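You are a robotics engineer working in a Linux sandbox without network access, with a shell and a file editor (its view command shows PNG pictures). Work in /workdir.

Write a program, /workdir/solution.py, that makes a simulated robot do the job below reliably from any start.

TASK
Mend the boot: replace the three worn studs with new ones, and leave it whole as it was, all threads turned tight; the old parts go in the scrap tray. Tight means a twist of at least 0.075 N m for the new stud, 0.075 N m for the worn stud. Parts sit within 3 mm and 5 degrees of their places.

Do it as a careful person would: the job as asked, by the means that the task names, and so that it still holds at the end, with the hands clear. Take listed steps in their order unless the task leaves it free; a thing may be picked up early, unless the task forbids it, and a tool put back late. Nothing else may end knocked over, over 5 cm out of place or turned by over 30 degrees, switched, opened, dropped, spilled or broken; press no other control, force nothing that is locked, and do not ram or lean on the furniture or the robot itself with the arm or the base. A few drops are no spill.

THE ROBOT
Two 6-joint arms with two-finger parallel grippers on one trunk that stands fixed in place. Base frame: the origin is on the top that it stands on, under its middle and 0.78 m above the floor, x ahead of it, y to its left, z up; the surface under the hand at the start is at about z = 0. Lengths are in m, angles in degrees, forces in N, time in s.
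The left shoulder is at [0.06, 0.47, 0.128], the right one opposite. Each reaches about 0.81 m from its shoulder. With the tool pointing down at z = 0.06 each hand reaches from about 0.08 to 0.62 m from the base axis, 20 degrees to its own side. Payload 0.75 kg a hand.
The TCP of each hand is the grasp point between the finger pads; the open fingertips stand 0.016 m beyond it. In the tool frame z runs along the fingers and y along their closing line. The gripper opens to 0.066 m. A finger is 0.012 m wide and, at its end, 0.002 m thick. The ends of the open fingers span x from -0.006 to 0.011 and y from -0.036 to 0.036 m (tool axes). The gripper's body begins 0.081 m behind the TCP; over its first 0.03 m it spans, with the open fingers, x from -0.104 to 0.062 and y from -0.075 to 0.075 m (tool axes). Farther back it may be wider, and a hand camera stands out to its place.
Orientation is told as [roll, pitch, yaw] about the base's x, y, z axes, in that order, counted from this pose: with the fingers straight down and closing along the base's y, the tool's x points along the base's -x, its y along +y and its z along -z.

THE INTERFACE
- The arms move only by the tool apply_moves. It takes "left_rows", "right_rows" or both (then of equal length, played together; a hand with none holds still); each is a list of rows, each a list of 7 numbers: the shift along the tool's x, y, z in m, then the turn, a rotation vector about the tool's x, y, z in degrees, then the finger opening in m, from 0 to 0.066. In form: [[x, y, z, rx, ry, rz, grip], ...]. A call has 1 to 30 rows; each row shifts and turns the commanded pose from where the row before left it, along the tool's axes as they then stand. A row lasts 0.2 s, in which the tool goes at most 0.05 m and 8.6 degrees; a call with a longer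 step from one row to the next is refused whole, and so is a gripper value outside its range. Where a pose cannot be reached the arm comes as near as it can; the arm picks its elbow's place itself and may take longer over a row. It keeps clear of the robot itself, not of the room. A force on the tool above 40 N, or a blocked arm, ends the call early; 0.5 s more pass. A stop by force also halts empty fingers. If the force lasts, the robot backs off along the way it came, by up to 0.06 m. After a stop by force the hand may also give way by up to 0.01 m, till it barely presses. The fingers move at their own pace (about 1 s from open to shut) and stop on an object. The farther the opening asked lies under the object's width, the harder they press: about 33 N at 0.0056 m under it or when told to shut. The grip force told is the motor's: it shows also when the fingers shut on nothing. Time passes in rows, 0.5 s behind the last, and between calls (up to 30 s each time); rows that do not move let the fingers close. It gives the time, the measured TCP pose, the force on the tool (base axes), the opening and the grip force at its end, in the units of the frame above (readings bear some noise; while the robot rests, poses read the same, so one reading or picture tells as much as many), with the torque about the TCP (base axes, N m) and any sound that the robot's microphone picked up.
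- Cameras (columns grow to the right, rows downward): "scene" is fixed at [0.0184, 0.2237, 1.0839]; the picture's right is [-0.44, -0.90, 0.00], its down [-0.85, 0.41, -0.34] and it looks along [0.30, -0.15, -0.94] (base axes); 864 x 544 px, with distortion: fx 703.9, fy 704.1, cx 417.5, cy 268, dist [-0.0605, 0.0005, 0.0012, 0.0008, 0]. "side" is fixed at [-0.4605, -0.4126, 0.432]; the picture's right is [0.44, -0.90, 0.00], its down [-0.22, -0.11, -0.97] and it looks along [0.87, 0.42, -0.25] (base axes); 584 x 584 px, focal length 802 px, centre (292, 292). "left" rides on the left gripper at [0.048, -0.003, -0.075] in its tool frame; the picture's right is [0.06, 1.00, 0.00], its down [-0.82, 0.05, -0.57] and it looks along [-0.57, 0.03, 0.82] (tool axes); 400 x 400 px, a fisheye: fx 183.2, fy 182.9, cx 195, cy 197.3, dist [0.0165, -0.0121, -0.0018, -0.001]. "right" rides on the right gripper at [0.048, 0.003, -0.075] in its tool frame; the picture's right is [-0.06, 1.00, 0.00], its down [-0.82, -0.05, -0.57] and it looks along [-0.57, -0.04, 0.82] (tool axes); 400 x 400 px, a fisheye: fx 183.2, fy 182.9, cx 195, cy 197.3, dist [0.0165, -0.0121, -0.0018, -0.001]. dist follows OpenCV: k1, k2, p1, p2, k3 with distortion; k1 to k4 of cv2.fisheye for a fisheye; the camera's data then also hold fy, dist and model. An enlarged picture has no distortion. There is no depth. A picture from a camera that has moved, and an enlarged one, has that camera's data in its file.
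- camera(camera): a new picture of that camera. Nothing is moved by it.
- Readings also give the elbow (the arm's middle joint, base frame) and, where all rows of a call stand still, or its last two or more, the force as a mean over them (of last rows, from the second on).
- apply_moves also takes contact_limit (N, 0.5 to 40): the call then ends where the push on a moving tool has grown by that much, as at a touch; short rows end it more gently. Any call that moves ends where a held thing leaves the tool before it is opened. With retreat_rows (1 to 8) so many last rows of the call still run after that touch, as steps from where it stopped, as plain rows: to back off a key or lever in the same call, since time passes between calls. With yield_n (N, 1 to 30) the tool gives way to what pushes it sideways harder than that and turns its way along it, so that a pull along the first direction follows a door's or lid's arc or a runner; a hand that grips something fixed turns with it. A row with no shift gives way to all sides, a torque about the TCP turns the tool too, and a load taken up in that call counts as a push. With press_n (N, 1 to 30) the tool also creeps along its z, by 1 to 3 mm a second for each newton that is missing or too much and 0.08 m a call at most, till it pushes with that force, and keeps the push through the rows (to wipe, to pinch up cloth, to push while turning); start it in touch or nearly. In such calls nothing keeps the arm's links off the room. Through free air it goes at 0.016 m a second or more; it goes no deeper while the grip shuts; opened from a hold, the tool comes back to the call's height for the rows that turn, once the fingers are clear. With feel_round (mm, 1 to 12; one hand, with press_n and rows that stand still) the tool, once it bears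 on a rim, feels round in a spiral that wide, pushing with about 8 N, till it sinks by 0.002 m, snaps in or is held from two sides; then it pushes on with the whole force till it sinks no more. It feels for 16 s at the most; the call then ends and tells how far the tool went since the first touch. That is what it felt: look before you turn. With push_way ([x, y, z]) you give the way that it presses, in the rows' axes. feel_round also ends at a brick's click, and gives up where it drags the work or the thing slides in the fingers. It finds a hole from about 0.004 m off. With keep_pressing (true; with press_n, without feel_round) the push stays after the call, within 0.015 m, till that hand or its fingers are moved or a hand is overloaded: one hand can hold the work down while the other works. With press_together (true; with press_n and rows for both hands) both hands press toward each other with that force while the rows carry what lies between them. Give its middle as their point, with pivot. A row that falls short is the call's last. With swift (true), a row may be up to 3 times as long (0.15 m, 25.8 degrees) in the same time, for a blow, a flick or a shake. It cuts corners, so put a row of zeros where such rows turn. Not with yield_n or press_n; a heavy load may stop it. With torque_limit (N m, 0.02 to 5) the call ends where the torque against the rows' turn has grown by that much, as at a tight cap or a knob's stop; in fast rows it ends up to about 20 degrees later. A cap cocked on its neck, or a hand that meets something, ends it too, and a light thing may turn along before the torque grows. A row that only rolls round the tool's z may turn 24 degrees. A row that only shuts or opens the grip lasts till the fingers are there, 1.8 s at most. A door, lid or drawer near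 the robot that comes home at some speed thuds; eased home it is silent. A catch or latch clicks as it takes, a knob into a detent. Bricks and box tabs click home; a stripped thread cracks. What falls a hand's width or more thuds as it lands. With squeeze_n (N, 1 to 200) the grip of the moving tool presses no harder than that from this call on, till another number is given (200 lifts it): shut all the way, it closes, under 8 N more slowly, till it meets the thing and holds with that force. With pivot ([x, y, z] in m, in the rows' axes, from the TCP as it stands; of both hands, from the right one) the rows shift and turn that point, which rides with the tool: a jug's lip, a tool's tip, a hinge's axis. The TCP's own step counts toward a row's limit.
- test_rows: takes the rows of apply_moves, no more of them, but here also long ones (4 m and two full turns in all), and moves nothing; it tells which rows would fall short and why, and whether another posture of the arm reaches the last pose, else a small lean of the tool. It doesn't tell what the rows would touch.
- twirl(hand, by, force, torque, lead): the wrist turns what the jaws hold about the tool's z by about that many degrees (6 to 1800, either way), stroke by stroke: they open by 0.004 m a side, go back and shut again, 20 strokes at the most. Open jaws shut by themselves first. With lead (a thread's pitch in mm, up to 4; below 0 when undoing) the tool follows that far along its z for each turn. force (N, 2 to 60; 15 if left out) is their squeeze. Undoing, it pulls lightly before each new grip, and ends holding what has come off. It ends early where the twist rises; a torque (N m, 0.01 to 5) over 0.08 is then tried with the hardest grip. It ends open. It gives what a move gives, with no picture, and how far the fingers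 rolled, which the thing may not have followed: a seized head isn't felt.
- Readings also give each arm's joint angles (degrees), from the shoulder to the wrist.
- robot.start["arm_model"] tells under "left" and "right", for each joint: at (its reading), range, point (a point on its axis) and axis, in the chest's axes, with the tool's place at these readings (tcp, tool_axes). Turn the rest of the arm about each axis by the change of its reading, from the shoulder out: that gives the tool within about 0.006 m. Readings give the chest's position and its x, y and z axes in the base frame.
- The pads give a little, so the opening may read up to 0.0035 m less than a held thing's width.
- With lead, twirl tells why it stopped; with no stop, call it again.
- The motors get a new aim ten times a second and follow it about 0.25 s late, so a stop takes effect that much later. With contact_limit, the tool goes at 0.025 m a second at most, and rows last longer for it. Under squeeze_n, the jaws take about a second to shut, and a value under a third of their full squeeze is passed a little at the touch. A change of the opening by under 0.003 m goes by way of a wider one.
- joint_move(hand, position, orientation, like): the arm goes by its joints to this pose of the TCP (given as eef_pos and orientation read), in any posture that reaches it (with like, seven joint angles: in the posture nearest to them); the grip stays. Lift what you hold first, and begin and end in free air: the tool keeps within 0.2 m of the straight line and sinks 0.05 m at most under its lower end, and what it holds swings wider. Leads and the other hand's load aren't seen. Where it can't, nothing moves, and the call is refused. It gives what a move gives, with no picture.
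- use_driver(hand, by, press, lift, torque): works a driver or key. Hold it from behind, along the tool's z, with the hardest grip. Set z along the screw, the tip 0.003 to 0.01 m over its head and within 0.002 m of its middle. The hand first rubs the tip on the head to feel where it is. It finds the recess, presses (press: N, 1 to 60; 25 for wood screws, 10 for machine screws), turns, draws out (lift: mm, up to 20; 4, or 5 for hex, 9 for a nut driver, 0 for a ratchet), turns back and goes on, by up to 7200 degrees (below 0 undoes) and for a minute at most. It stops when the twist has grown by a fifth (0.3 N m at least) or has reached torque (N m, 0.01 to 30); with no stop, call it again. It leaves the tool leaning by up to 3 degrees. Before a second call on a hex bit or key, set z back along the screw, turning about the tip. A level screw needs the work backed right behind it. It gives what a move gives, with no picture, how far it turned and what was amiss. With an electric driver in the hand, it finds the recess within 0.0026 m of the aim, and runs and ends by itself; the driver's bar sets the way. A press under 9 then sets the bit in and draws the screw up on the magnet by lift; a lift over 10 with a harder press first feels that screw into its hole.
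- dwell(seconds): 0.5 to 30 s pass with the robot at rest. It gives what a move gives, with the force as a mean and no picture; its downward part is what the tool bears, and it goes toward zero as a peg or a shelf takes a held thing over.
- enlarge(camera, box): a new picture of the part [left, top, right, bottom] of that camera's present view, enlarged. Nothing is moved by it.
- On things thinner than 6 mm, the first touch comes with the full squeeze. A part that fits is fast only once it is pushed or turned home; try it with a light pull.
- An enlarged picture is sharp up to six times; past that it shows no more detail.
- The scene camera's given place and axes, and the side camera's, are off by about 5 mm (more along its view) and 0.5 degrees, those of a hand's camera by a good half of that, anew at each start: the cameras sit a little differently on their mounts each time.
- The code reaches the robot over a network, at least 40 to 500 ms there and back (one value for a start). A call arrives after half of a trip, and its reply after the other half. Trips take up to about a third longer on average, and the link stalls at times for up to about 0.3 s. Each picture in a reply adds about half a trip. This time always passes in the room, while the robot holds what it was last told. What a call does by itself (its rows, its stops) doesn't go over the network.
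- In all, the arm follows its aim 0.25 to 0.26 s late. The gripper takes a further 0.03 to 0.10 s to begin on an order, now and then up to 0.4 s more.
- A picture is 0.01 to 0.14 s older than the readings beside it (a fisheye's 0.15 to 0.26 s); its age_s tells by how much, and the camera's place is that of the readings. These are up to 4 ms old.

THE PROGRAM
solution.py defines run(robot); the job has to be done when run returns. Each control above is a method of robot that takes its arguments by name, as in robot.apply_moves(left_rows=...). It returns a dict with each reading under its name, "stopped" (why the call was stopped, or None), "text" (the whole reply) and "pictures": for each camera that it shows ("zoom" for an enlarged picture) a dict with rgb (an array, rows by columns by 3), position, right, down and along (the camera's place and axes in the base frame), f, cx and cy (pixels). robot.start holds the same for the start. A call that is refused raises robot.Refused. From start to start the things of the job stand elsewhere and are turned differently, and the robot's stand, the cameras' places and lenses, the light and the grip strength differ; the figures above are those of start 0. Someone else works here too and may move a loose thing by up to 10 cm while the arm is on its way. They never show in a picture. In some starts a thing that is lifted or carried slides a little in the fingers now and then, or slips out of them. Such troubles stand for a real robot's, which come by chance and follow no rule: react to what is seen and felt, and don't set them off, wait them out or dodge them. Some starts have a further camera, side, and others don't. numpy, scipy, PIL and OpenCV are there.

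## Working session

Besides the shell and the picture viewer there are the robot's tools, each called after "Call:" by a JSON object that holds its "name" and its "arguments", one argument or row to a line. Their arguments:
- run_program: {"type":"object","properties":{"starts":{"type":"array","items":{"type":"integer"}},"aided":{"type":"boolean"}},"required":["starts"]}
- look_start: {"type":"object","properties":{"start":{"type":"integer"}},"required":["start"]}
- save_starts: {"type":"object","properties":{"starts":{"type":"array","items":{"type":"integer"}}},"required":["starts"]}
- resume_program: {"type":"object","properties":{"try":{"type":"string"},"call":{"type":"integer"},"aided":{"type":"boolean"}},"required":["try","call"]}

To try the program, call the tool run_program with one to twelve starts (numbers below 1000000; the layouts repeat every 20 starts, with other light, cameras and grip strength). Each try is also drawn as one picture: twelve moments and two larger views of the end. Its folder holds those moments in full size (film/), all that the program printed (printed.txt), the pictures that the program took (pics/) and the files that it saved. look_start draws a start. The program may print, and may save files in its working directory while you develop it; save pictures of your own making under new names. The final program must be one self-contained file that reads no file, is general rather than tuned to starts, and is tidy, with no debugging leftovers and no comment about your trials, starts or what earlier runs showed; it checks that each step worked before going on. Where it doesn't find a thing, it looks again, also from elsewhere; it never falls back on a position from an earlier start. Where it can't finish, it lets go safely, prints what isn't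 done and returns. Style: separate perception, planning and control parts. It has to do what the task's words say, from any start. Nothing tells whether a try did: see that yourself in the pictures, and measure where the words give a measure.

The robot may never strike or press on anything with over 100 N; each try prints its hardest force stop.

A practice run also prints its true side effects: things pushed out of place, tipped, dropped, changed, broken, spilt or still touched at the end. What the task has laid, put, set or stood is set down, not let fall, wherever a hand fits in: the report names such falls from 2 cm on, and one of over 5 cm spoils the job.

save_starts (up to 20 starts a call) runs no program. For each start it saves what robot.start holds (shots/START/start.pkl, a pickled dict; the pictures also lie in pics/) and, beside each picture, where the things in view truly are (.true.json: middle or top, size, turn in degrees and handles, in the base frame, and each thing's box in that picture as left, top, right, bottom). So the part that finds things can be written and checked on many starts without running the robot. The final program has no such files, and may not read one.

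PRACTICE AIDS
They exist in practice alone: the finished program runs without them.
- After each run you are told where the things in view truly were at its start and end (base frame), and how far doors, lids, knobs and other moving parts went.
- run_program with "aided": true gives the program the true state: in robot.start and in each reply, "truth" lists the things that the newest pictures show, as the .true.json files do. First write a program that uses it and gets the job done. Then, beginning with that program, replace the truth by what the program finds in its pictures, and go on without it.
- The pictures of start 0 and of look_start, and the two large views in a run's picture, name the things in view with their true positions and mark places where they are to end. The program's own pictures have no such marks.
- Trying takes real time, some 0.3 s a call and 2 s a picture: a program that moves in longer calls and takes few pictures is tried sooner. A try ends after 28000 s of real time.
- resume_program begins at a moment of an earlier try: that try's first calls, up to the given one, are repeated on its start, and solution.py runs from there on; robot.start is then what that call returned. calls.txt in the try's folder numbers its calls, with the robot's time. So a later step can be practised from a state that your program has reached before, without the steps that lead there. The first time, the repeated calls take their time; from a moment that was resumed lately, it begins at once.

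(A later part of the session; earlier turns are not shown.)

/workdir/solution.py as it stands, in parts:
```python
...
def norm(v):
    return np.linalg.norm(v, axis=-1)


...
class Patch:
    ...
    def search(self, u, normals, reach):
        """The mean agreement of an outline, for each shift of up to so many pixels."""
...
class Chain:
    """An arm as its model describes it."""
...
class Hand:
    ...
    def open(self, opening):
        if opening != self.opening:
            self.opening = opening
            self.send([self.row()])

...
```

```bash
cd /workdir && cat src/5_control.py
```

```text
# ======================================================================================
# Control
# ======================================================================================

WIDE, ASIDE, SHUT = 0.066, 0.029, 0.0       # finger openings; at ASIDE they pass round a stud
ON_FLATS = (0.0145, 0.0193)                 # the opening read with a stud's six-sided part between the pads
FIRM, HARDEST = 20, 200                     # squeeze in N
STROKE_END = 150                            # the wrist rolls between these readings, either way
ELBOW, ROLL, EVERY_JOINT = np.arange(6) == 2, np.arange(6) == 5, np.ones(6, bool)
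FRICTION_BAND = np.array([0.2, 0.85, 0.25, 0.2, 0.25, 0])   # how far each joint trails its command
LEFT_ALONE = np.array([0.3, np.inf, 0, 0, 0, 0])            # errors of a joint that the others make up for
FLEX = 0.0006                               # how far the arm gives, unread, at a light touch


@dataclass
class Load:
    """A stud that a hand carries."""
    kind: str
    pose: Pose          # in the tool's frame
    source: Place


class Hand:
    """Moves one hand to true poses, by way of the survey's correction of its readings.

    The joints stick, the shoulder most of all. So each move leads them by their friction and ends
    with the command drawn back onto them, and fine moves are left to the elbow and the wrist.
    """

    def __init__(self, robot, side, survey):
        self.robot, self.side, self.survey = robot, side, survey
        self.chain = survey.chains[side]
        self.reach = Reach(self.chain)
        self.reading = robot.start
        self.opening, self.holding, self.load = WIDE, False, None
        self.aim = self.joints              # the joint angles that the command stands for
        self.headroom = 0.0                 # how much higher than the pictures say the fingers must go

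    # ---- Readings

    @property
    def joints(self):
        return read_joints(self.reading, self.side)

    @property
    def pose(self):
        return self.survey.correction(self.side, self.joints) @ read_tool(self.reading, self.side)

    @property
    def pinch(self):
        return pinch_of(self.pose)

    @property
    def twist(self):
        return self.reach.twist_of(self.pose)

    @property
    def wrist(self):
        """The wrist's roll; it rises when tightening."""
        return self.chain.roll_sign * self.joints[5]

    @property
    def width(self):
        return self.reading[self.side + "_grip_width"]

    @property
    def lift(self):
        """The upward force on the tool."""
        return self.reading.get(self.side + "_mean force", self.reading[self.side + "_contact_force"])[2]

    @property
    def torque(self):
        """The torque with which the wrist tightens."""
        return -np.dot(self.reading[self.side + "_ft_torque"], read_tool(self.reading, self.side).R[:, 2])

    # ---- Rows

    def row(self, shift=(0, 0, 0), vector=(0, 0, 0)):
        return [float(v) for v in (*shift, *vector, self.opening)]

    def rows_between(self, joints, target, pace=0.03):
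        motion = self.chain.forward(joints)[0].inverse() @ self.chain.forward(target)[0]
        vector = turn_vector(motion.R)
        count = int(max(1, np.ceil(norm(motion.p) / pace), np.ceil(norm(vector) / 8)))
        return [self.row(turn(vector * k / count).T @ motion.p / count, vector / count) for k in range(count)]

    def send(self, rows, **options):
        """Play the rows; gives whether a torque limit stopped them."""
        for first in range(0, len(rows), 30):
            self.reading = self.robot.apply_moves(**{self.side + "_rows": rows[first:first + 30]}, **options)
            if self.reading["stopped"]:
                break
        self.aim = np.where(ROLL, self.joints, self.aim)
        was_holding, self.holding = self.holding, self.opening == SHUT and self.width > 0.004
        log_call(self, len(rows), options)  #DEV
        if was_holding and self.opening == SHUT and not self.holding:
            self.load = None
            raise Trouble("a stud slipped out of the fingers")
        if self.reading["stopped"] and "torque_limit" not in options:
            self.aim = self.joints
            raise Trouble(f"the {self.side} hand met something")
        return bool(self.reading["stopped"])

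    def follow(self, path, pace, moving=EVERY_JOINT, free=EVERY_JOINT, rest=0):
        """Take the moving joints through these angles. Where the free ones come to rest corrects the aim."""
        rows, last, command, lead = [], self.joints, self.aim, np.zeros(6)
        for joints in path:
            lead = np.where(moving & (abs(joints - last) > 0.05), np.sign(joints - last) * FRICTION_BAND, lead)
            last = np.where(moving, joints, self.aim)
            rows += self.rows_between(command, last + lead, pace)
            command = last + lead
        self.aim = last
        self.send(rows + [self.row()] * 2 + self.rows_between(command, last) + [self.row()] * rest)
        self.aim = self.aim + 0.7 * (self.joints - self.aim) * (free & (lead != 0))
        log("aim", np.round(self.joints - last, 2).tolist(), np.sign(lead).astype(int))  #DEV

    # ---- Long moves

    def go(self, goal, pace=0.03):
        offset = self.chain.forward(self.joints)[0].p - read_tool(self.reading, self.side).p
        path, joints = [], self.joints
        for pose in self.reach.leg(self.pose, goal):
            for _ in range(2):
                read = self.survey.correction(self.side, joints).inverse() @ pose
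                joints = self.chain.inverse(read.shifted(offset), joints)
            path.append(joints)
        self.follow(path, pace)

    def rise(self, z):
        if self.pinch[2] < z - 0.012:
            self.go(self.reach.above(self.pose, z), 0.015)

    def travel(self, goal, z):
        """Go straight up to the height z, roll there, and go over to the goal."""
        self.rise(z)
        angle = self.reach.twist_of(goal) - self.twist
        if abs(angle) > 8:
            self.roll(angle)
        self.go(goal)

    # ---- Fine moves

    def fine_step(self, shift, vector=(0, 0, 0)):
        """The change of the joints that shifts the pinch so far, and turns the tool as well as it can."""
        tool, points, axes = self.chain.forward(self.joints)
        slopes, gap = np.vstack([RAD * np.cross(axes, pinch_of(tool) - points).T, axes.T]), np.r_[shift, vector]
        used = abs(np.linalg.solve(slopes, gap)) >= LEFT_ALONE
        weights, step = np.array([1e4] * 3 + [1] * 3), np.zeros(6)
        step[used] = np.linalg.lstsq(slopes[:, used] * weights[:, None], gap * weights, rcond=None)[0]
        return step

    def nudge(self, shift, vector=(0, 0, 0)):
        step = self.fine_step(shift, vector)
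        self.follow([self.joints + step], 0.005, abs(step) > 0.08)

    def settle(self, goal, across, along, tries=7):
        """Bring the pinch to that of the goal, within these bounds; gives how far off it stays."""
        for attempt in range(tries + 1):
            error, vector = pinch_of(goal) - self.pinch, turn_vector(goal.R @ self.pose.R.T)
            there = norm(error[:2]) < across and abs(error[2]) < along and abs(vector @ goal.R[:, 2]) < 2
            if there or attempt == tries:
                log("settle", attempt, error / MM, norm(vector))  #DEV
                return norm(error)
            self.nudge(error * [1, 1, abs(error[2]) > 0.6 * along], vector)

    def touch_down(self, point, most, step=0.0012):
        """Lower the pinch along the plumb line through the point till the hand bears; gives whether it does."""
        joints, start, per_step = self.joints, self.pinch[2], self.fine_step(-step * UP)
        for count in range(1, int(most / step) + 3):
            change = self.fine_step(level(point - self.pinch, -step / 2))
            target = np.where(ELBOW, joints + count * per_step, self.joints + change)
            self.follow([target], 0.005, ELBOW | (abs(change) > 0.15), ~ELBOW, rest=2)
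            lag = count * step - (start - self.pinch[2])
            log("lag", lag / MM, self.lift)  #DEV
            if lag > 0.0045 or (lag > 0.0008 and self.lift > 5.5):
                return True
        return False

    def comes_away(self):
        """Pull lightly on the held stud: does it rise, or is it in its thread?"""
        self.shut(HARDEST)
        joints, start = self.joints, self.pinch[2]
        for pull in (0.003, 0.005, 0.007):
            self.follow([joints + self.fine_step(pull * UP)], 0.003, ELBOW, ~ELBOW, rest=2)
            log("pull", (self.pinch[2] - start) / MM, self.lift)  #DEV
            if self.pinch[2] - start > 0.003:
                return True
            if self.lift < -9:
                break
        self.follow([joints], 0.005, ELBOW, ~ELBOW)
        return False

    # ---- Fingers and wrist

    def open(self, opening):
        if opening != self.opening:
            self.opening = opening
            self.send([self.row()])

    def shut(self, squeeze):
        self.opening = SHUT
        self.send([self.row()], squeeze_n=squeeze)

    def roll(self, angle, rate=23, rest=0, **options):
        """Gives how far the wrist rolled, and whether a torque limit stopped it."""
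        before, count = self.wrist, int(max(1, np.ceil(abs(angle) / rate)))
        stopped = self.send([self.row(vector=(0, 0, angle / count))] * count + [self.row()] * rest, **options)
        return self.wrist - before, stopped

    def grip(self, goal, squeeze):
        """Shut the fingers on a stud's flats; if they find its boss or its cap, try higher or lower."""
        for _ in range(4):
            self.open(ASIDE)
            pose = goal.shifted(self.headroom * UP)
            if norm(pinch_of(pose) - self.pinch) > 0.007 or norm(turn_between(pose.R[:, 2], self.pose.R[:, 2])) > 2.5:
                self.go(pose, 0.008)
            if self.settle(pose, 0.0013, 0.0016) > 0.004:
                break
            self.shut(squeeze)
            if ON_FLATS[0] < self.width < ON_FLATS[1]:
                return
            self.headroom += 0.0015 if self.width > ON_FLATS[0] else -0.0015
        raise Trouble("the fingers did not find a stud's flats")

    def regrip(self, direction, point):
        """Let go of a stud, roll back by whole flats for a stroke in that direction, and take it at the point."""
        angle = -direction * 60 * ((STROKE_END + 8 + direction * self.wrist) // 60)
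        twist = self.twist + angle
        self.open(ASIDE)
        self.roll(angle)
        self.grip(self.reach.stance(point, twist), FIRM)

    def tighten(self, torque):
        """Twist a seated stud home in small steps. Gives the angle, and whether the torque was reached."""
        self.shut(HARDEST)
        start, width, last = self.wrist, self.width, 0
        while self.wrist - start < 24 and self.wrist < 168 and self.width < width + 0.001:
            self.roll(2, rest=2)
            if min(last, self.torque) > torque:
                return self.wrist - start, True
            last = self.torque
        return self.wrist - start, False
```

```bash
cd /workdir && cat src/6_looking.py
```

```text
# ======================================================================================
# Looking: takes the pictures and feeds the survey
# ======================================================================================

SOLE_BELOW_SEATS, RIM_ABOVE_RACK, FLOOR_BELOW_RACK = 0.008, 0.005, 0.010


class Eyes:
    def __init__(self, robot, survey):
        self.robot, self.survey = robot, survey
        self.places, self.calibrated, self.things = [], set(), {}

    def picture(self, camera):
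        return self.robot.camera(camera=camera)["pictures"][camera]

    def enlarged(self, camera, view, points, margin):
        return View(self.robot.enlarge(camera=camera, box=view.box(points, margin))["pictures"]["zoom"], view.pose)

    def those(self, kind, on_boot):
        return [place for place in self.places if place.kind == kind and place.on_boot == on_boot]

    # ---- The bench as a whole

    def plane(self, name):
        if name == "sole":
            return self.survey.height(True) - SOLE_BELOW_SEATS
        return self.survey.height(False) + RIM_ABOVE_RACK

    def find(self, name, look, view, near):
        blob = find_thing(view, name, level(near, self.plane(name)))
        if blob:
            self.things[name] = (blob, look, view.pose)
        return blob

    def outline(self, name):
        """A thing's outline, where it lies by what is known now of the camera that saw it."""
        if name not in self.things:
            raise Trouble(f"the {name} was not found")
        blob, look, old = self.things[name]
        new = self.survey.camera(look)[0]
        return Blob(*(meet_level(new.p, (points - old.p) @ old.R @ new.R.T, self.plane(name))
                      for points in (blob.outline, blob.corners)))

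    @property
    def boot(self):
        return Boot(self.outline("sole"), self.survey.height(True) + height_of("new"))

    def map_bench(self, hand=None):
        """Find the sole, the rack, the tray and the studs, by the scene camera or by a hand's.

        Gives the places at which a stud was seen.
        """
        survey, camera = self.survey, hand.side if hand else "scene"
        picture = self.picture(camera)
        look = survey.hand_look(hand.side, hand.reading) if hand else survey.scene_look(picture)
        view = View(picture, survey.camera(look)[0])
        sole = self.find("sole", look, view, BENCH)
        rack, _ = (self.find(name, look, view, sole.middle if sole else BENCH) for name in ("rack", "tray"))
        for blob, kinds, on_boot in ((sole, ("new", "worn"), True), (rack, ("new",), False)):
            if blob:
                close_up = self.enlarged(camera, view, blob.outline, 0.015)
                self.enter_studs(look, view, scan(close_up, blob, kinds, on_boot), on_boot)
                for place in self.places:
                    if place.on_boot and on_boot and place.begun:
                        place.kind = kind_at(close_up, survey.seat(place), place.rise) or place.kind
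                    elif not (place.on_boot or on_boot or hand or place in look.bearings):
                        place.kind = None
        survey.solve()
        log_map(self)  #DEV
        return list(look.bearings)

    def enter_studs(self, look, view, fits, on_boot):
        """Match the studs of an overview to the known places, which may have moved, and add the others."""
        if not fits:
            return
        survey, eye = self.survey, view.pose.p
        z = survey.height(on_boot) if on_boot in survey.levels else np.median([fit.pose.p[2] for fit in fits])
        seats = np.array([meet_level(eye, fit.mark - eye, z + mark_of(fit.kind)[2]) - mark_of(fit.kind) for fit in fits])
        known = [place for place in self.places if place.on_boot == on_boot]
        if known and on_boot:
            motion = board_motion(np.array([survey.seat(place) for place in known]), seats)
            survey.board_was_moved(motion)
            look.board = survey.board
            for place in self.places:
                place.yaw += turn_vector(motion.R)[2]
        for fit, seat in zip(fits, seats):
            place = min(known, key=lambda place: norm(survey.seat(place) - seat), default=None)
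            if not place or norm(survey.seat(place) - seat) > 0.016:
                place = survey.add_place(fit.kind, on_boot, fit.yaw, seat)
                self.places.append(place)
            if not on_boot:
                place.kind = fit.kind
            if place.kind == fit.kind:
                place.yaw = fit.yaw
                look.bearings[place] = Bearing(place.mark, unit(view.pose.inverse() @ fit.mark),
                                               0.0022 if look.side else 0.0005)

    # ---- With a hand's camera

    def visible(self, hand, tool, opening):
        mount, boot = self.survey.mount(hand.side), self.boot
        return [place for place in self.places if place.kind
                and in_clear_view(tool, mount, self.survey.seat(place) + place.mark, opening, bool(hand.load))
                and not boot.hides(tool @ mount.p, self.survey.seat(place))]

    def look(self, hand, target, close_ups):
        """Measure the places that a hand sees, so many of them in close-ups; gives those it found."""
        survey = self.survey
        look = survey.hand_look(hand.side, hand.reading)
        view = View(self.picture(hand.side), survey.camera(look)[0])
        expected = self.visible(hand, hand.pose, hand.width)
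        for place, guess in self.recognise(look, view, expected):
            fit = locate(view, guess, place.kind, place.on_boss, 3)
            if fit.score > 0.27:
                look.bearings[place] = Bearing(place.mark, unit(view.pose.inverse() @ fit.mark), 0.0022)
        if 2 * len(look.bearings) < len(expected):
            log_look(self, hand, look)  #DEV
            look.bearings.clear()
            raise Trouble("the studs are not where they were")
        survey.solve()
        view.pose = survey.camera(look)[0]
        for place in spread_out(look.bearings, target)[:close_ups]:
            close_up = self.enlarged(hand.side, view, survey.seat(place) + place.mark, 0.022)
            fit = locate(close_up, survey.stud_pose(place), place.kind, place.on_boss, 3)
            log("close-up", self.places.index(place), place.kind, fit.score, looks_worn(close_up, fit), wrap(fit.yaw - place.yaw, 60))  #DEV
            if fit.score > 0.45:
                seen = view.pose.inverse() @ fit.mark
                look.bearings[place] = Bearing(place.mark, unit(seen), 0.0006, norm(seen))
                place.yaw = fit.yaw
        survey.solve()
        log_look(self, hand, look)  #DEV
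        return list(look.bearings)

    def recognise(self, look, view, places):
        """Match what a picture shows to these places, as far as the uncertainty of the survey allows."""
        if not places:
            return []
        survey, camera = self.survey, self.survey.camera(look)
        lines = [survey.sight_line(look, camera, place, place.mark) for place in places]
        slopes = np.vstack([across_of(ray) @ by_ray for ray, _, by_ray, _ in lines])
        covariance = slopes @ survey.covariance @ slopes.T
        options = []
        for index, (place, (ray, distance, _, _)) in enumerate(zip(places, lines)):
            spread = np.sqrt(np.diag(covariance)[2 * index:2 * index + 2].max())
            window = np.clip(3.5 * spread * distance / MM, 7, 55)
            options += [(index, score, across_of(ray) @ seen, 0.0012 / distance) for score, seen in
                        candidates(view, survey.stud_pose(place), place.kind, place.on_boss, window)]
        matches = []
        for index, _, offset, _ in consistent_choice(options, covariance):
            ray, distance, _, _ = lines[index]
            shift = distance * (offset @ across_of(ray) + (np.sqrt(1 - offset @ offset) - 1) * ray)
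            matches.append((places[index], survey.stud_pose(places[index]).shifted(shift)))
        return matches

    def tool_view(self, hand, points, margin):
        """A close-up of points that are given in the tool's frame, posed in that frame."""
        view = View(self.robot.start["pictures"][hand.side], self.survey.mount(hand.side))
        return self.enlarged(hand.side, view, points, margin)

    def calibrate(self, hand):
        """Measure how a hand's camera sits, from where it sees the open fingers."""
        seen = []
        for sign in (-1, 1):
            view = self.tool_view(hand, np.array([0.002, sign * hand.width / 2, 0.010]), 0.024)
            seen.append(locate_finger(view, hand.width, sign))
            log("finger", seen[-1][2], (seen[-1][1] - unit(seen[-1][0] - view.pose.p)) * norm(seen[-1][0] - view.pose.p) / MM)  #DEV
        if all(score > 0.5 for _, _, score in seen):
            for point, ray, _ in seen:
                self.survey.fix_mount(hand.side, point, ray)
            self.calibrated.add(hand.side)
            self.survey.solve()

    def check_load(self, hand):
        """Measure how the carried stud sits between the fingers. Its depth shows badly, and is kept."""
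        guess, mark = hand.load.pose, mark_of(hand.load.kind)
        fit = locate(self.tool_view(hand, guess @ mark, 0.024), guess, hand.load.kind, False, 5, tilt_spread=2)
        log("held", fit.score, fit.pose.p / MM, turn_between(-UP, fit.pose.R[:, 2]), "guess", guess.p / MM, turn_between(-UP, guess.R[:, 2]))  #DEV
        if fit.score > 0.3:
            hand.load.pose = fit.pose
            self.deepen_load(hand, (guess @ mark - fit.mark)[2])

    def deepen_load(self, hand, depth):
        """Take the carried stud to sit so much farther out along the tool, on the line on which it is seen."""
        ray = hand.load.pose @ mark_of(hand.load.kind) - self.survey.mount(hand.side).p
        hand.load.pose = hand.load.pose.shifted(ray * depth / ray[2])

    def view_from(self, hand):
        return View(self.picture(hand.side), hand.pose @ self.survey.mount(hand.side))

    def tray_spots(self, hand):
        view = self.view_from(hand)
        tray = find_thing(view, "tray", self.outline("tray").middle)
        log("tray", self.outline("tray").middle / MM, tray and tray.middle / MM)  #DEV
        return free_spots(view, tray) if tray else []

    def over_tray(self, hand):
        """Whether what lies close under a hand is the tray's floor."""
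        floor = TopView(self.view_from(hand), level(hand.pinch, self.survey.height(False) - FLOOR_BELOW_RACK), 0.024)
        log("over tray", floor.mask("yellow").mean())  #DEV
        return floor.mask("yellow").mean() > 0.25


def spread_out(bearings, first):
    """The places in an order that starts with the given one and keeps their bearings far apart."""
    order = [first] if first in bearings else []
    while len(order) < len(bearings):
        order.append(max((place for place in bearings if place not in order), key=lambda place: (
            (place.kind != "socket") * min([norm(bearings[place].ray - bearings[other].ray) for other in order]
                                           or [bearings[place].ray[2]]))))
    return order
```

```bash
cd /workdir && cat src/7_job.py src/dev.py
```

```text
# ======================================================================================
# The job
# ======================================================================================

STUD_COUNT = 3
TORQUE = 0.16                   # well over what counts as tight
CLOSE = 0.032                   # height over its goal from which a hand takes its last look
ROUNDS = 10                     # how often the bench may be looked over afresh
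SHUT_TIPS = np.array([[x, y, FINGERTIPS] for x in (-0.0012, 0.006) for y in (-0.002, 0.002)])
# Where a thread is sought, from its seen place.
THREAD_SEARCH = np.vstack([np.zeros((2, 3)), circle(0.0018, 0, 6)[0]])


class Job:
    def __init__(self, robot):
        self.troubles = (Trouble, robot.Refused)
        self.survey = Survey(robot.start)
        self.eyes = Eyes(robot, self.survey)
        self.hands = [Hand(robot, side, self.survey) for side in SIDES]
        self.fitted, self.scrapped, self.seen = [], 0, []

    # ---- The whole

    def run(self):
        for _ in range(ROUNDS):
            try:
                self.look_over_bench()
                if not self.do_next_step():
                    break
                while self.do_next_step():
                    pass
            except self.troubles as trouble:
                print("Looking over the bench again:", trouble)
                say("TROUBLE", trouble)  #DEV
                self.for_each_hand(self.back_off)
        self.for_each_hand(self.let_go)
        self.for_each_hand(self.park)
        print("Not done: " + "; ".join(self.left_undone()) if self.left_undone() else "The boot is mended.")
        say("RESULT", self.left_undone())  #DEV

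    def left_undone(self):
        confirmed = sum(place in self.seen for place in self.fitted)
        counts = {"new studs are not in the boot and tight": STUD_COUNT - len(self.fitted),
                  "tightened studs were not seen in place afterwards": len(self.fitted) - confirmed,
                  "worn studs are not in the tray": STUD_COUNT - self.scrapped}
        return [f"{count} {text}" for text, count in counts.items() if count > 0]

    def for_each_hand(self, action):
        for hand in self.hands:
            try:
                action(hand)
            except self.troubles as trouble:
                print(f"With the {hand.side} hand:", trouble)

    def back_off(self, hand):
        hand.aim = hand.joints
        if hand.holding and not hand.load:
            hand.open(ASIDE)
        hand.rise(self.travel_height)

    def let_go(self, hand):
        """Set down what a hand still carries: a worn stud in the tray, a new one where it came from."""
        if hand.load and hand.load.kind == "worn":
            self.set_down(hand, self.eyes.outline("tray").middle)
        elif hand.load:
            self.set_down(hand, self.survey.seat(hand.load.source))

    def park(self, hand):
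        point = level(hand.chain.shoulder + [0.24, 0, 0], 0.315)
        if norm(hand.pinch - point) > 0.04:
            hand.travel(hand.reach.stance(point), 0.27)

    @property
    def travel_height(self):
        known = any(look.side and look.bearings for look in self.survey.looks)
        return self.survey.height(True) + (HOVER if known else 1.5 * HOVER)

    # ---- Choosing what to do

    @property
    def waiting(self):
        """The places of the boot that still need a new stud."""
        return self.eyes.those("socket", True) + self.eyes.those("worn", True)

    def look_over_bench(self):
        """Map the bench by the scene camera; if something is missing, also by the hands' cameras."""
        for hand in self.hands:
            self.park(hand)
        self.seen = self.eyes.map_bench()
        for hand, twist in itertools.product(self.hands, (0, 90)):
            begun = sum(place.begun for place in self.eyes.those("new", True))
            spares = len(self.eyes.those("new", False)) + sum(bool(h.load) and h.load.kind == "new" for h in self.hands)
            if len(self.eyes.things) == len(THINGS) and len(self.waiting) + begun + len(self.fitted) >= STUD_COUNT \
                    and spares >= len(self.waiting) and all(place in self.seen for place in self.fitted):
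                return
            self.clear_way_for(hand)
            middle = self.eyes.outline("sole").middle if "sole" in self.eyes.things else BENCH
            hand.travel(hand.reach.stance(level(middle - 0.12 * hand.reach.outward(middle), 0.28), twist), 0.27)
            self.seen += self.eyes.map_bench(hand)

    def clear_way_for(self, hand):
        for other in self.hands:
            if other is not hand:
                self.park(other)

    def do_next_step(self):
        """Do what is due; gives whether there was anything."""
        carrier = next((hand for hand in self.hands if hand.load), None)
        sockets = self.eyes.those("socket", True)
        loose = [place for place in self.eyes.those("new", True) if place.begun]
        spares = self.eyes.those("new", False)
        if carrier and carrier.load.kind == "worn":
            self.scrap(carrier)
        elif carrier and sockets:
            self.put_in(carrier, sockets[0])
        elif loose:
            hand = min(self.hands, key=lambda hand: effort(hand.reach, self.survey.seat(loose[0])))
            self.take_hold_on_boot(hand, loose[0])
            self.screw_home(hand, loose[0])
        elif sockets and spares:
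            self.fetch(*self.choose_spare(sockets[0], spares), sockets[0])
        elif self.waiting and spares:
            self.take_out(*self.choose_worn())
        else:
            return False
        return True

    def choose_worn(self):
        """The hand and the worn stud to take out next: one that is begun, else the easiest."""
        boot, tray = self.eyes.boot, self.eyes.outline("tray")
        to_tray = {hand: plan_drop(hand.reach, boot, tray.middle)[0] for hand in self.hands}
        return min(itertools.product(self.hands, self.waiting), key=lambda step: (
            not step[1].begun, to_tray[step[0]] + effort(step[0].reach, self.survey.seat(step[1]))))

    def choose_spare(self, socket, spares):
        """The hand and the spare for a socket, such that the other places are well served too."""
        survey, boot = self.survey, self.eyes.boot
        places = [socket] + [place for place in self.waiting if place is not socket][:len(spares) - 1]
        costs = {(hand, place, spare): effort(hand.reach, survey.seat(place))
                 + plan_pick(hand.reach, boot, survey.stud_pose(spare), survey.seat(place))[0]
                 for hand, place, spare in itertools.product(self.hands, places, spares)}
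        plans = [list(zip(hands, places, order)) for order in itertools.permutations(spares, len(places))
                 for hands in itertools.product(self.hands, repeat=len(places))]
        hand, _, spare = min(plans, key=lambda plan: sum(costs[step] for step in plan))[0]
        return hand, spare

    # ---- Getting to a stud

    def best_view(self, hand, place, poses):
        def worth(pose):
            seen = self.eyes.visible(hand, pose, hand.width if hand.load else WIDE)
            return (sum(1 if other.on_boot == place.on_boot else 0.2 for other in seen) + 2 * (place in seen)
                    - crowding(self.eyes.boot, pose) - abs(hand.reach.twist_of(pose) - hand.wrist) / 400)
        return max(poses, key=worth)

    def hover(self, hand, place):
        """Bring a hand over a place, and have it find its bearings from there."""
        self.clear_way_for(hand)
        point = level(self.survey.seat(place), self.travel_height)
        poses = [hand.reach.stance(point, twist) for twist in np.arange(-150, 151, 30)]
        hand.travel(self.best_view(hand, place, poses), point[2])
        if not hand.load:
            hand.open(WIDE)
        self.eyes.look(hand, place, 2)
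        if hand.side not in self.eyes.calibrated and not hand.load:
            self.eyes.calibrate(hand)

    def grip_point(self, place):
        return self.survey.seat(place) + PINCH_HEIGHT * UP + 0.8 * place.rise

    def look_closely(self, hand, place, pose):
        hand.travel(pose, 0)
        if place not in self.eyes.look(hand, place, 3):
            raise Trouble("a stud is not where it was")

    def take_hold(self, hand, place, grip):
        """Feel the top of a stud with the shut fingers, then take it by its flats."""
        top = self.survey.stud_pose(place).p + height_of(place.kind) * UP
        above = hand.reach.above(grip, top[2] + 0.008)
        hand.shut(FIRM)
        hand.go(above, 0.015)
        if hand.settle(above, 0.0015, 0.003) > 0.005 or not hand.touch_down(top, 0.014):
            raise Trouble("a stud was not felt where it was seen")
        hand.headroom = (hand.pose @ SHUT_TIPS)[:, 2].min() - top[2] + FLEX
        log("headroom", hand.headroom / MM)  #DEV
        hand.nudge(0.002 * UP)
        hand.grip(grip, HARDEST)
        self.survey.board_was_touched()

    def take_hold_on_boot(self, hand, place):
        def grip(twist):
            flat = hand.reach.heading(self.grip_point(place)) - place.yaw - FLATS_TURN
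            return hand.reach.stance(self.grip_point(place), twist + wrap(flat - twist, 60))
        self.hover(hand, place)
        poses = [hand.reach.raised(grip(twist), CLOSE) for twist in (-30, 30, 90)]
        self.look_closely(hand, place, self.best_view(hand, place, poses))
        self.take_hold(hand, place, grip(hand.twist))

    def note_turn(self, hand, place, angle):
        place.slack -= angle
        place.yaw = (hand.reach.heading(hand.pinch) - hand.twist - FLATS_TURN) % 60
        log("slack", place.slack)  #DEV

    # ---- Out with the old

    def take_out(self, hand, place):
        say("=== take out", hand.side, self.survey.seat(place) / MM)  #DEV
        self.take_hold_on_boot(hand, place)
        place.begun = True
        self.unscrew(hand, place)

    def unscrew(self, hand, place):
        """Undo a stud that the hand holds, till it comes away."""
        self.note_turn(hand, place, hand.roll(-60, rate=8)[0])
        while place.slack < THREAD - 60 or not hand.comes_away():
            if place.slack > 1.7 * THREAD:
                raise Trouble("a stud does not come off")
            hand.regrip(-1, self.grip_point(place))
            stroke = hand.wrist + STROKE_END
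            if -100 < THREAD - place.slack - stroke < 150:      # never let go where the thread is about to end
                stroke = max(60, THREAD - place.slack - 150)
            self.note_turn(hand, place, hand.roll(-stroke)[0])
        upright = hand.pose.R.T @ turn(place.yaw * UP)
        hand.load = Load(place.kind, Pose(PINCH * UP - upright[:, 2] * (PINCH_HEIGHT - MM), upright), place)
        place.kind, place.slack = "socket", THREAD

    def scrap(self, hand):
        say("=== scrap", hand.side)  #DEV
        self.clear_way_for(hand)
        boot, z = self.eyes.boot, self.travel_height
        hand.travel(hand.reach.above(plan_drop(hand.reach, boot, self.eyes.outline("tray").middle)[1], z), z)
        spots = self.eyes.tray_spots(hand)
        if not spots:
            raise Trouble("the tray is not where it was")
        spot, _ = max(spots, key=lambda spot: 400 * min(spot[1], 0.022) - 30 * norm(spot[0] - hand.chain.shoulder)
                      + 100 * min(-boot.sole.depth_of(spot[0])[0], 0.07))
        self.set_down(hand, spot, self.eyes.over_tray)
        self.scrapped += 1

    def set_down(self, hand, spot, check=None):
        z = self.travel_height
        goal = plan_drop(hand.reach, self.eyes.boot, level(spot, self.survey.height(False) + 0.022))[1]
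        hand.travel(hand.reach.above(goal, z), z)
        hand.go(goal, 0.02)
        hand.settle(goal, 0.003, 0.008)
        if check and not check(hand):
            raise Trouble("the tray is not where it was")
        if not hand.touch_down(spot, 0.045, 0.002):
            raise Trouble("there was nothing to set a stud down on")
        hand.load = None
        hand.open(ASIDE)
        hand.rise(z)

    # ---- In with the new

    def fetch(self, hand, spare, socket):
        def grip():
            return plan_pick(hand.reach, self.eyes.boot, self.survey.stud_pose(spare), self.survey.seat(socket))[1]
        say("=== fetch", hand.side, self.survey.seat(spare) / MM)  #DEV
        self.hover(hand, spare)
        self.look_closely(hand, spare, hand.reach.raised(grip(), 0.04))
        self.take_hold(hand, spare, grip())
        hand.load = Load("new", hand.pose.inverse() @ self.survey.stud_pose(spare), spare)
        spare.kind = None
        hand.nudge(0.009 * UP)

    def put_in(self, hand, place):
        say("=== put in", hand.side, self.survey.seat(place) / MM)  #DEV
        self.hover(hand, place)
        self.eyes.check_load(hand)
        if not any(self.start_thread(hand, place, offset) for offset in THREAD_SEARCH):
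            raise Trouble("a new stud does not catch its thread")
        hand.load, place.kind = None, "new"
        self.screw_home(hand, place)

    def start_thread(self, hand, place, offset):
        """Set the carried stud on a socket and give it a quarter turn; gives whether its thread has caught."""
        def mouth():
            return self.survey.seat(place) + offset

        def tip():
            return hand.load.pose @ (-SHANK_LENGTH * MM * UP)
        above = hand.reach.raised(plan_entry(hand.reach, hand.load.pose, mouth() + SHANK_LENGTH * MM * UP), 0.024)
        hand.travel(above, pinch_of(above)[2])
        self.eyes.look(hand, place, 3)
        self.eyes.check_load(hand)
        axes = plan_entry(hand.reach, hand.load.pose, mouth() + SHANK_LENGTH * MM * UP).R
        hand.go(Pose(mouth() - axes @ tip() + 0.007 * UP, axes), 0.01)
        for _ in range(5):
            goal = Pose(mouth() - axes @ tip(), axes)
            hand.settle(goal.shifted(0.003 * UP), 0.0008, 0.002)
            if not hand.touch_down(hand.pinch + mouth() - hand.pose @ tip(), 0.009):
                return False
            log("touched", (hand.pose @ tip() - mouth()) / MM)  #DEV
            self.eyes.deepen_load(hand, (hand.pose @ tip() - mouth())[2] + FLEX)
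            log("at mouth", (hand.pose @ tip() - mouth()) / MM, turn_between(UP, (hand.pose @ hand.load.pose).R[:, 2]))  #DEV
            if norm((hand.pose @ tip() - mouth())[:2]) < 0.0012:
                break
            hand.nudge(0.003 * UP)
        self.survey.board_was_touched()
        place.slack = THREAD
        self.note_turn(hand, place, hand.roll(90, rate=8)[0])
        return not hand.comes_away()

    def screw_home(self, hand, place):
        """Screw in a stud that the hand holds, and tighten it."""
        hand.regrip(1, self.grip_point(place))
        tight = False
        while not tight:
            if place.slack < -THREAD / 2:
                raise Trouble("a new stud does not become tight")
            if hand.wrist > STROKE_END - 45:
                hand.regrip(1, self.grip_point(place))
            fast = min(place.slack - 70, STROKE_END - hand.wrist)
            if fast > 20:
                turned, stopped = hand.roll(fast, torque_limit=0.07)
            else:
                turned, stopped = hand.roll(min(120, STROKE_END - 10 - hand.wrist), rate=8, torque_limit=0.05)
            self.note_turn(hand, place, turned)
            if stopped:
                turned, tight = hand.tighten(TORQUE)
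                self.note_turn(hand, place, turned)
                log("tight", tight, turned)  #DEV
        if place.slack > THREAD / 2:
            self.unscrew(hand, place)
            raise Trouble("a new stud jammed in its thread")
        hand.open(ASIDE)
        place.slack, place.begun = 0.0, False
        self.fitted.append(place)


def run(robot):
    robot = Counted(robot)  #DEV
    job = Job(robot)  #DEV
    try:  #DEV
        return job.run()  #DEV
    finally:  #DEV
        finish(job)  #DEV
    Job(robot).run()
import pickle, os
np.set_printoptions(precision=1, suppress=True, linewidth=200)
DBG = []
def say(*a):
    with open('out.txt', 'a') as f: f.write(' '.join(('%.3g' % x) if isinstance(x, float) else str(x) for x in a) + '\n')
def debug_patch(patch, u, text):
    im = patch.rgb; k = 300 / im.shape[0]; im = cv2.resize(im, (300, 300), interpolation=cv2.INTER_CUBIC)
    for q in u: cv2.circle(im, tuple(int(v) for v in np.round(((q + patch.half + .5) * k - .5) * 16)), 10, (0, 255, 0), -1, cv2.LINE_AA, 4)
    cv2.putText(im, text, (2, 16), 0, .55, (255, 255, 0)); DBG.append(im)
    del DBG[:-400]
def sheet(name, ims=None, cols=8, sz=190):
    from PIL import Image
    ims = DBG if ims is None else ims
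    W = Image.new('RGB', (cols * sz, max(1, (len(ims) + cols - 1) // cols) * sz))
    for i, im in enumerate(ims): W.paste(Image.fromarray(im).resize((sz, sz), Image.LANCZOS), ((i % cols) * sz, (i // cols) * sz))
    W.save(name)
def near(r, p, rad=.03):
    return [(t['name'][:4], t['centre'], t['yaw'], t['tilt']) for t in r.get('truth', []) if 'stud' in t['name'] and np.linalg.norm(np.array(t['centre'][:2]) - p[:2]) < rad]
def log(*a): say('   ', *a)
def log_call(h, n, options):
    r = h.reading; P = h.pose
    say('  #%d t%.0f %s n%d' % (CALLS[0], r['t'], h.side[0], n), options or '', pinch_of(P) / MM, 'lean %.1f w%.0f el%.0f g%.1f' % (lean_of(P), h.wrist, h.joints[2], h.width / MM),
        'F', np.array(r[h.side + '_contact_force']), 'Tz %.2f' % h.torque, (r['stopped'] or '')[:70], near(r, pinch_of(P), .015) if h.opening == 0 else '', ' '.join(l for l in r['text'].split('\n') if 'sound' in l.lower() or 'hear' in l.lower()))
CALLS = [0]
class Counted:
    def __init__(s, robot): s.__dict__['r'] = robot
    def __getattr__(s, k):
        v = getattr(s.r, k)
        if k in ('apply_moves', 'camera', 'enlarge', 'dwell', 'twirl', 'joint_move'):
            def f(**kw):
                CALLS[0] += 1; r = v(**kw); watch(r); return r
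            return f
        return v
def truth_seat(h_or_r, p):
    best = None
    for t in TRUTH.values():
        q = np.array(t['centre']) - [0, 0, .007 if t['name'].startswith('new') else .004]
        if best is None or norm((q - p)[:2]) < norm((best - p)[:2]): best = q
    return best
TRUTH = {}
def log_map(e):
    for t in e.robot.start.get('truth', []):
        if 'stud' in t['name']: TRUTH[len(TRUTH)] = t
    for p in e.places:
        s = e.survey.seat(p); say('  place', p.kind, p.on_boot, s / MM, 'yaw %.0f' % p.yaw, (s - truth_seat(None, s)) / MM if TRUTH else '')
def log_look(e, hand, look):
    S = e.survey; cam = S.camera(look); out = []
    for p, b in look.bearings.items():
        ray, d, _, _ = S.sight_line(look, cam, p, b.mark)
        out.append('%d%s%s:%.1f%s' % (e.places.index(p), p.kind[0] if p.kind else '-', 'Z' if b.distance else '', norm(cam[0].R @ b.ray - ray) * d / MM, '/%.1f' % ((b.distance - d) / MM) if b.distance else ''))
    say('  LOOK', hand.side, 'vis', [e.places.index(p) for p in e.visible(hand, hand.pose, hand.width)], ' '.join(out), 'own', S.value[look.own] * [1e3, 1e3, 1e3, 1, 1, 1], 'lev %.1f %.1f' % (S.height(True) / MM, S.height(False) / MM), 'brd', S.value[S.board] * [1e3, 1e3, 1])
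def finish(job):
    for cam in ('scene', 'left', 'right'): job.eyes.robot.camera(camera=cam)
    sheet('sheet.png')
    pickle.dump(job.survey, open('survey.pkl', 'wb')) if False else None

LAST = {}
def watch(r):
    tools = [np.array(r[s + '_eef_pos']) for s in SIDES if s + '_eef_pos' in r]
    for t in r.get('truth', []):
        if 'centre' not in t: continue
        c = np.array(t['centre']); name = t['name']
        if 'stud' in name:
            if tools and min(norm(c - p) for p in tools) < .05: continue
            old = LAST.setdefault(name, [])
            if CALLS[0] > 12 and all(norm(c - o) > .004 for o in old): say('  MOVED', name, c / MM, t['yaw'], t['tilt'], '#%d' % CALLS[0])
            if all(norm(c - o) > .002 for o in old): old.append(c)
        elif name in ('scrap tray', 'iron last', 'black football boot'):
            if name in LAST and (norm(c - LAST[name][0]) > .0025 or abs(wrap(t['yaw'] - LAST[name][1])) > 1.5):
                say('  MOVED', name, (c - LAST[name][0]) / MM, t['yaw'], '#%d' % CALLS[0]); del LAST[name]
            LAST.setdefault(name, (c, t['yaw']))
```

```bash
cd /workdir && cat s.sh v.sh && ls runs | tail -8 && sh s.sh 021_start204 | head -150
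```

```text
#!/bin/sh
# summary of a run: s.sh run
grep -E "===|TROUBLE|tight|mouth|touched|held|headroom|MOVED (scrap|iron|black)|RESULT|pull|over tray" runs/$1/out.txt | sed -e "s/[][(),']//g; s/  */ /g" | tr '\n' '|' | sed -e 's/|===/\n===/g; s/| /|/g'; echo
#!/bin/sh
# compact view: v.sh run from to
sed -n "${2},${3}p" runs/$1/out.txt | sed -e "s/stopped in row \([0-9]*\) ([a-z ]*): \(the [a-z]*\).\{0,45\}/STOP\1 \2 /; s/{'squeeze_n': \([0-9]*\)}/sq\1/; s/{'\([a-z]\)[a-z_]*': \([0-9.]*\)}/\1\2/; s/[][(),']//g; s/  */ /g; s/ lean / L/"
017_start219
017_start228
017_start233
018_start0
019_start0
020_start0
021_start200
021_start204
=== take out left 364. 137. 125.4|headroom 5.16|pull 0.906 0.82|pull 5.12 1.97
=== scrap left|over tray 0.738
=== fetch left 254.9 148.8 26.7|headroom 3.15
=== put in left 363.1 137.3 134.5|held 0.571 -0.7 -0.2 23.8 1.3 -0.6 0. guess -0.1 -0.7 23.1 -0. 0.2 0. |held 0.553 -1.1 -0.2 24.8 1.6 0.8 -0. guess -0.3 -0.2 23.1 1.3 -0.6 0. |touched -0.3 -0.5 1.7|at mouth -0.7 0.8 -0.6 0.6 -1.3 0. |pull 0.099 -2.89|pull 0.0965 -2.91|pull 0.196 -0.93|tight True 8.4
=== take out right 356. -49. 134.5|headroom 3.92|pull 0.57 0.95|pull 5.18 -0.42
=== scrap right|over tray 0.678
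=== fetch right 259.2 99.2 21.9|headroom 2.45
=== put in right 354.3 -48.8 137.2|held 0.487 -1.4 1. 23.4 -6.7 -2.1 0. guess -0.4 1.3 22.1 -7.8 -2.7 0. |held 0.438 -1.4 1.2 23.7 -7.7 -1.7 0. guess -0.7 1.1 22.2 -6.7 -2.1 0. |touched 0.3 -0.5 2.5|at mouth -1.4 -0.9 -0.6 0.2 -0.4 0. |touched -0.1 -0.6 0.1|at mouth -0.5 -0.7 -0.6 0.1 -0.8 0. |pull -0.00281 -1.24|pull 0.00193 -1.23|pull 0.105 -7.78|tight True 21.3
=== take out left 417.4 11.6 137.1|headroom 9.64|#426 t877 l n13 424.2 13.2 156.4 lean 12.6 w-33 el39 g0.4 F 4. -5.8 6.9 Tz -0.00 stopped in row 10 left hand: the held thing left the tool; the comma worn 0.414 0.009 0.145 -4.0 0 |TROUBLE a stud slipped out of the fingers
=== take out left 418.6 9.7 137.6|headroom 3.95|pull 6.39 0.16
=== scrap left|over tray 0.736
=== fetch left 260.2 190. 23.2|headroom 3.59
=== put in left 418.2 9.1 138.4|held 0.647 -2.2 0.3 24.5 -2.3 -13. 0. guess -1.8 1.3 22.9 -0. -13.1 0. |held 0.671 -1.8 0.5 23.3 -2.8 -13.8 0. guess -1.3 0.4 22.9 -2.3 -13. 0. |touched -0.7 0.5 1.7|at mouth -0.7 1.3 -0.8 0.4 0.4 -0. |touched -0.2 0.3 -1.9|at mouth -0.2 -0.1 -0.5 -0. 0.1 0. |pull 0.0876 -4.84|pull 0.0854 -3.42|pull 0.0772 -0.89|tight True 15.5|RESULT |
```

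```bash
cd /workdir && ls -t dev | head -12 && cat dev/$(ls -t dev | head -1) | head -50; cat dev/carry.py
```

```text
k5.py
carry0.py
carry.py
k4.py
k3.py
x3.py
k2.py
x2.py
k1.py
a2.py
a1.py
x1.py
import re,sys,glob,numpy as np
np.set_printoptions(precision=2,suppress=True,linewidth=200)
D=[]
for f in glob.glob('runs/021_start*/out.txt'):
    L=open(f).read().split('\n')
    for i,l in enumerate(L):
        m=re.search(r" ([lr]) n(\d+) +\[\s*([-\d.]+)\s+([-\d.]+)\s+([-\d.]+)\s*\] lean ([\d.]+) w(-?\d+) el(\d+) g([\d.]+) F \[\s*([-\d.]+)\s+([-\d.]+)\s+([-\d.]+)\s*\]",l)
        if m and float(m[9])>27:
            p=np.array([float(m[k]) for k in(3,4,5)]); o=p[:2]-[60,470 if m[1]=='l' else -470]; R=np.linalg.norm(o); o/=R
            F=np.array([float(m[k]) for k in(10,11,12)])
            a=re.search(r'aim \[(.*?)\] \[(.*?)\]',L[i+1])
            D.append([float(m[8]),R,p[2],F[:2]@o,F[2]]+([float(v) for v in a[1].split(',')]+[float(v) for v in a[2].split()] if a else [np.nan]*12))
D=np.array(D)
for lo,hi,zl,zh in((36,46,100,175),(46,60,100,175),(60,85,100,175),(36,60,0,80),(60,100,0,80),(100,130,0,80)):
    S=D[(D[:,0]>=lo)&(D[:,0]<hi)&(D[:,2]>zl)&(D[:,2]<zh)]
    if len(S)<5: continue
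    c=np.polyfit(S[:,3],S[:,4],1); print(lo,hi,zl,len(S),'R %.0f'%S[:,1].mean(),'sd Fr %.1f Fz %.1f'%(S[:,3].std(),S[:,4].std()),'fit',c,'res %.2f'%(S[:,4]-np.polyval(c,S[:,3])).std())
    A=S[~np.isnan(S[:,5])]
    for j in (0,1,2,3,4):
        B=A[A[:,11+j]!=0]
        if len(B)>3: print('    joint',j,len(B),'resid*dir mean %.2f sd %.2f'%((B[:,5+j]*B[:,11+j]).mean(),(B[:,5+j]*B[:,11+j]).std()),'mean %.2f'%B[:,5+j].mean(), 'corr with Fr %.2f'%np.corrcoef(B[:,5+j],B[:,3])[0,1])
import re,sys
for r in sys.argv[1:]:
    out=[]; on=False
    for l in open('runs/%s/out.txt'%r):
        if '=== fetch' in l: print(' '.join(out)); out=[r,l.split()[2]]; on=False; last=None
        if 'headroom' in l and out: on=True
        if 'slack' in l and on: on=False
        if 'LOOK' in l and on: out.append('LOOK')
        m=re.search(r" ([lr]) n\d+ .*?\[\s*([-\d.]+)\s+([-\d.]+)\s+([-\d.]+)\s*\] lean ([\d.]+).* g([\d.]+) .*\[\('new ', \[([-\d.]+), ([-\d.]+), ([\d.]+)\]",l)
        if m and on and 14<float(m[6])<17 and len(out)<22:
            out.append('%d:%.1f'%(float(m[4]),float(m[4])-float(m[9])*1e3))
    print(' '.join(out))
```

```bash
cd /workdir && cat > dev/k6.py <<'E'
import re,sys,glob,numpy as np
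np.set_printoptions(precision=2,suppress=True,linewidth=200)
D=[]
for f in sum([glob.glob('runs/%s*/out.txt'%a) for a in sys.argv[1:]],[]):
    L=open(f).read().split('\n')
    for i,l in enumerate(L):
        m=re.search(r" ([lr]) n(\d+) +\[\s*([-\d.]+)\s+([-\d.]+)\s+([-\d.]+)\s*\] lean ([\d.]+) w(-?\d+) el(\d+) g([\d.]+) F \[\s*([-\d.]+)\s+([-\d.]+)\s+([-\d.]+)\s*\]",l)
        if m and float(m[9])>27:
            p=np.array([float(m[k]) for k in(3,4,5)]); o=p[:2]-[60,470 if m[1]=='l' else -470]; R=np.linalg.norm(o); o/=R
            F=np.array([float(m[k]) for k in(10,11,12)]); ln=np.radians(float(m[6])); H=201
            D.append([float(m[8]),R,p[2],F[:2]@o,F[2],(p[2]+H*np.cos(ln)-128)/(R-H*np.sin(ln))])
D=np.array(D)
for lo,hi,zl,zh in((30,46,100,175),(46,60,100,175),(60,85,100,175),(36,60,0,80),(60,100,0,80),(100,130,0,80)):
    S=D[(D[:,0]>=lo)&(D[:,0]<hi)&(D[:,2]>zl)&(D[:,2]<zh)]
    if len(S)<5: continue
    c=np.polyfit(S[:,3],S[:,4],1); r=S[:,4]-S[:,5]*S[:,3]; print(lo,hi,zl,len(S),'geo %.2f'%S[:,5].mean(),'fit',c,'res %.2f'%(S[:,4]-np.polyval(c,S[:,3])).std(),'geo res %.2f %.2f max %.1f'%(r.mean(),r.std(),r.max()))
E
python3 dev/k6.py 021 020 019; python3 - <<'E'
import pickle,sys
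sys.path.insert(0,'/workdir')
import solution as S
st=pickle.load(open('/workdir/shots/0/start.pkl','rb'))
c=S.Chain(st,'left'); print(c.hand_length,c.span,c.points)
E
```

```text
30 46 100 148 geo 0.42 fit [ 0.35 -0.03] res 0.76 geo res 0.01 0.84 max 2.6
46 60 100 61 geo 0.43 fit [ 0.36 -0.14] res 0.69 geo res -0.18 0.78 max 1.4
60 85 100 103 geo 0.51 fit [ 0.36 -0.35] res 0.75 geo res -0.37 0.83 max 1.8
36 60 0 17 geo 0.20 fit [ 0.12 -0.24] res 0.73 geo res -0.18 0.91 max 2.2
60 100 0 9 geo 0.26 fit [ 0.26 -1.4 ] res 0.65 geo res -1.41 0.73 max -0.5
100 130 0 10 geo 0.33 fit [ 0.14 -0.73] res 1.18 geo res -0.82 1.25 max 1.8
0.19971234313381828 0.6058597761842901 [[0.1 0.5 0.1]
 [0.1 0.5 0.1]
 [0.  0.5 0.4]
 [0.2 0.5 0.5]
 [0.3 0.5 0.5]
 [0.3 0.5 0.4]]
```

```bash
cd /workdir && cat > dev/wid.py <<'E'
import re,sys,glob,numpy as np,collections
for f in sum([sorted(glob.glob('runs/%s*/out.txt'%a)) for a in sys.argv[1:]],[]):
    W=collections.defaultdict(list)
    for l in open(f):
        m=re.search(r"'squeeze_n': (\d+).* g([\d.]+) F",l)
        if m and float(m[2])>4: W[m[1]].append(float(m[2]))
    print(f.split('/')[1],{k:(len(v),np.round(np.percentile(v,[0,50,90]),1).tolist(),sorted(v)[-4:]) for k,v in W.items()})
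E
python3 dev/wid.py 021 020 019 017
```

```text
021_start200 {'200': (16, [13.2, 15.6, 15.8], [15.6, 15.7, 15.8, 15.8]), '20': (49, [14.4, 15.7, 16.0], [16.0, 16.1, 16.1, 16.1])}
021_start204 {'200': (17, [14.1, 15.5, 16.1], [15.9, 15.9, 16.3, 16.4]), '20': (49, [15.5, 15.8, 16.1], [16.2, 16.5, 16.9, 17.1])}
020_start0 {}
019_start0 {}
017_start200 {'200': (15, [15.2, 15.6, 15.7], [15.7, 15.7, 15.7, 15.8]), '20': (45, [15.4, 15.7, 16.0], [16.0, 16.0, 16.0, 16.1])}
017_start201 {'200': (5, [15.3, 15.5, 15.5], [15.3, 15.5, 15.5, 15.5]), '20': (15, [15.5, 15.8, 15.8], [15.8, 15.8, 15.8, 16.0])}
017_start202 {'200': (15, [15.3, 15.5, 15.7], [15.6, 15.6, 15.7, 15.7]), '20': (45, [15.4, 15.7, 15.9], [15.9, 15.9, 15.9, 16.0])}
017_start203 {'200': (11, [15.3, 15.6, 15.8], [15.6, 15.7, 15.8, 16.0]), '20': (32, [15.5, 15.8, 15.9], [15.9, 16.0, 16.1, 16.3])}
017_start204 {'200': (4, [15.5, 15.5, 18.9], [15.5, 15.5, 15.5, 20.3]), '20': (15, [15.4, 15.7, 15.8], [15.7, 15.7, 15.8, 21.0])}
017_start205 {'200': (6, [15.3, 15.4, 15.6], [15.4, 15.5, 15.5, 15.6]), '20': (17, [15.4, 15.8, 15.9], [15.8, 15.9, 15.9, 16.0])}
017_start207 {'200': (4, [15.4, 15.7, 15.8], [15.4, 15.6, 15.8, 15.8]), '20': (8, [15.7, 15.8, 15.9], [15.8, 15.8, 15.9, 15.9])}
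017_start210 {'200': (12, [15.3, 15.5, 15.6], [15.5, 15.6, 15.6, 15.9]), '20': (39, [15.3, 15.7, 15.9], [15.9, 15.9, 16.0, 16.0])}
017_start216 {'200': (15, [15.2, 15.4, 15.8], [15.6, 15.7, 15.8, 15.9]), '20': (45, [15.3, 15.7, 16.0], [16.0, 16.0, 16.0, 16.0])}
017_start219 {'200': (14, [15.4, 15.6, 15.8], [15.7, 15.8, 15.8, 15.8]), '20': (40, [15.4, 15.7, 15.9], [16.0, 16.0, 16.0, 16.1])}
017_start228 {'200': (6, [15.3, 15.6, 15.9], [15.5, 15.8, 15.8, 16.0]), '20': (17, [15.5, 15.7, 15.9], [15.8, 15.9, 15.9, 16.8])}
017_start233 {'200': (14, [15.2, 15.4, 15.6], [15.6, 15.6, 15.6, 15.7]), '20': (39, [15.4, 15.7, 15.9], [15.9, 16.0, 16.0, 16.0])}
```

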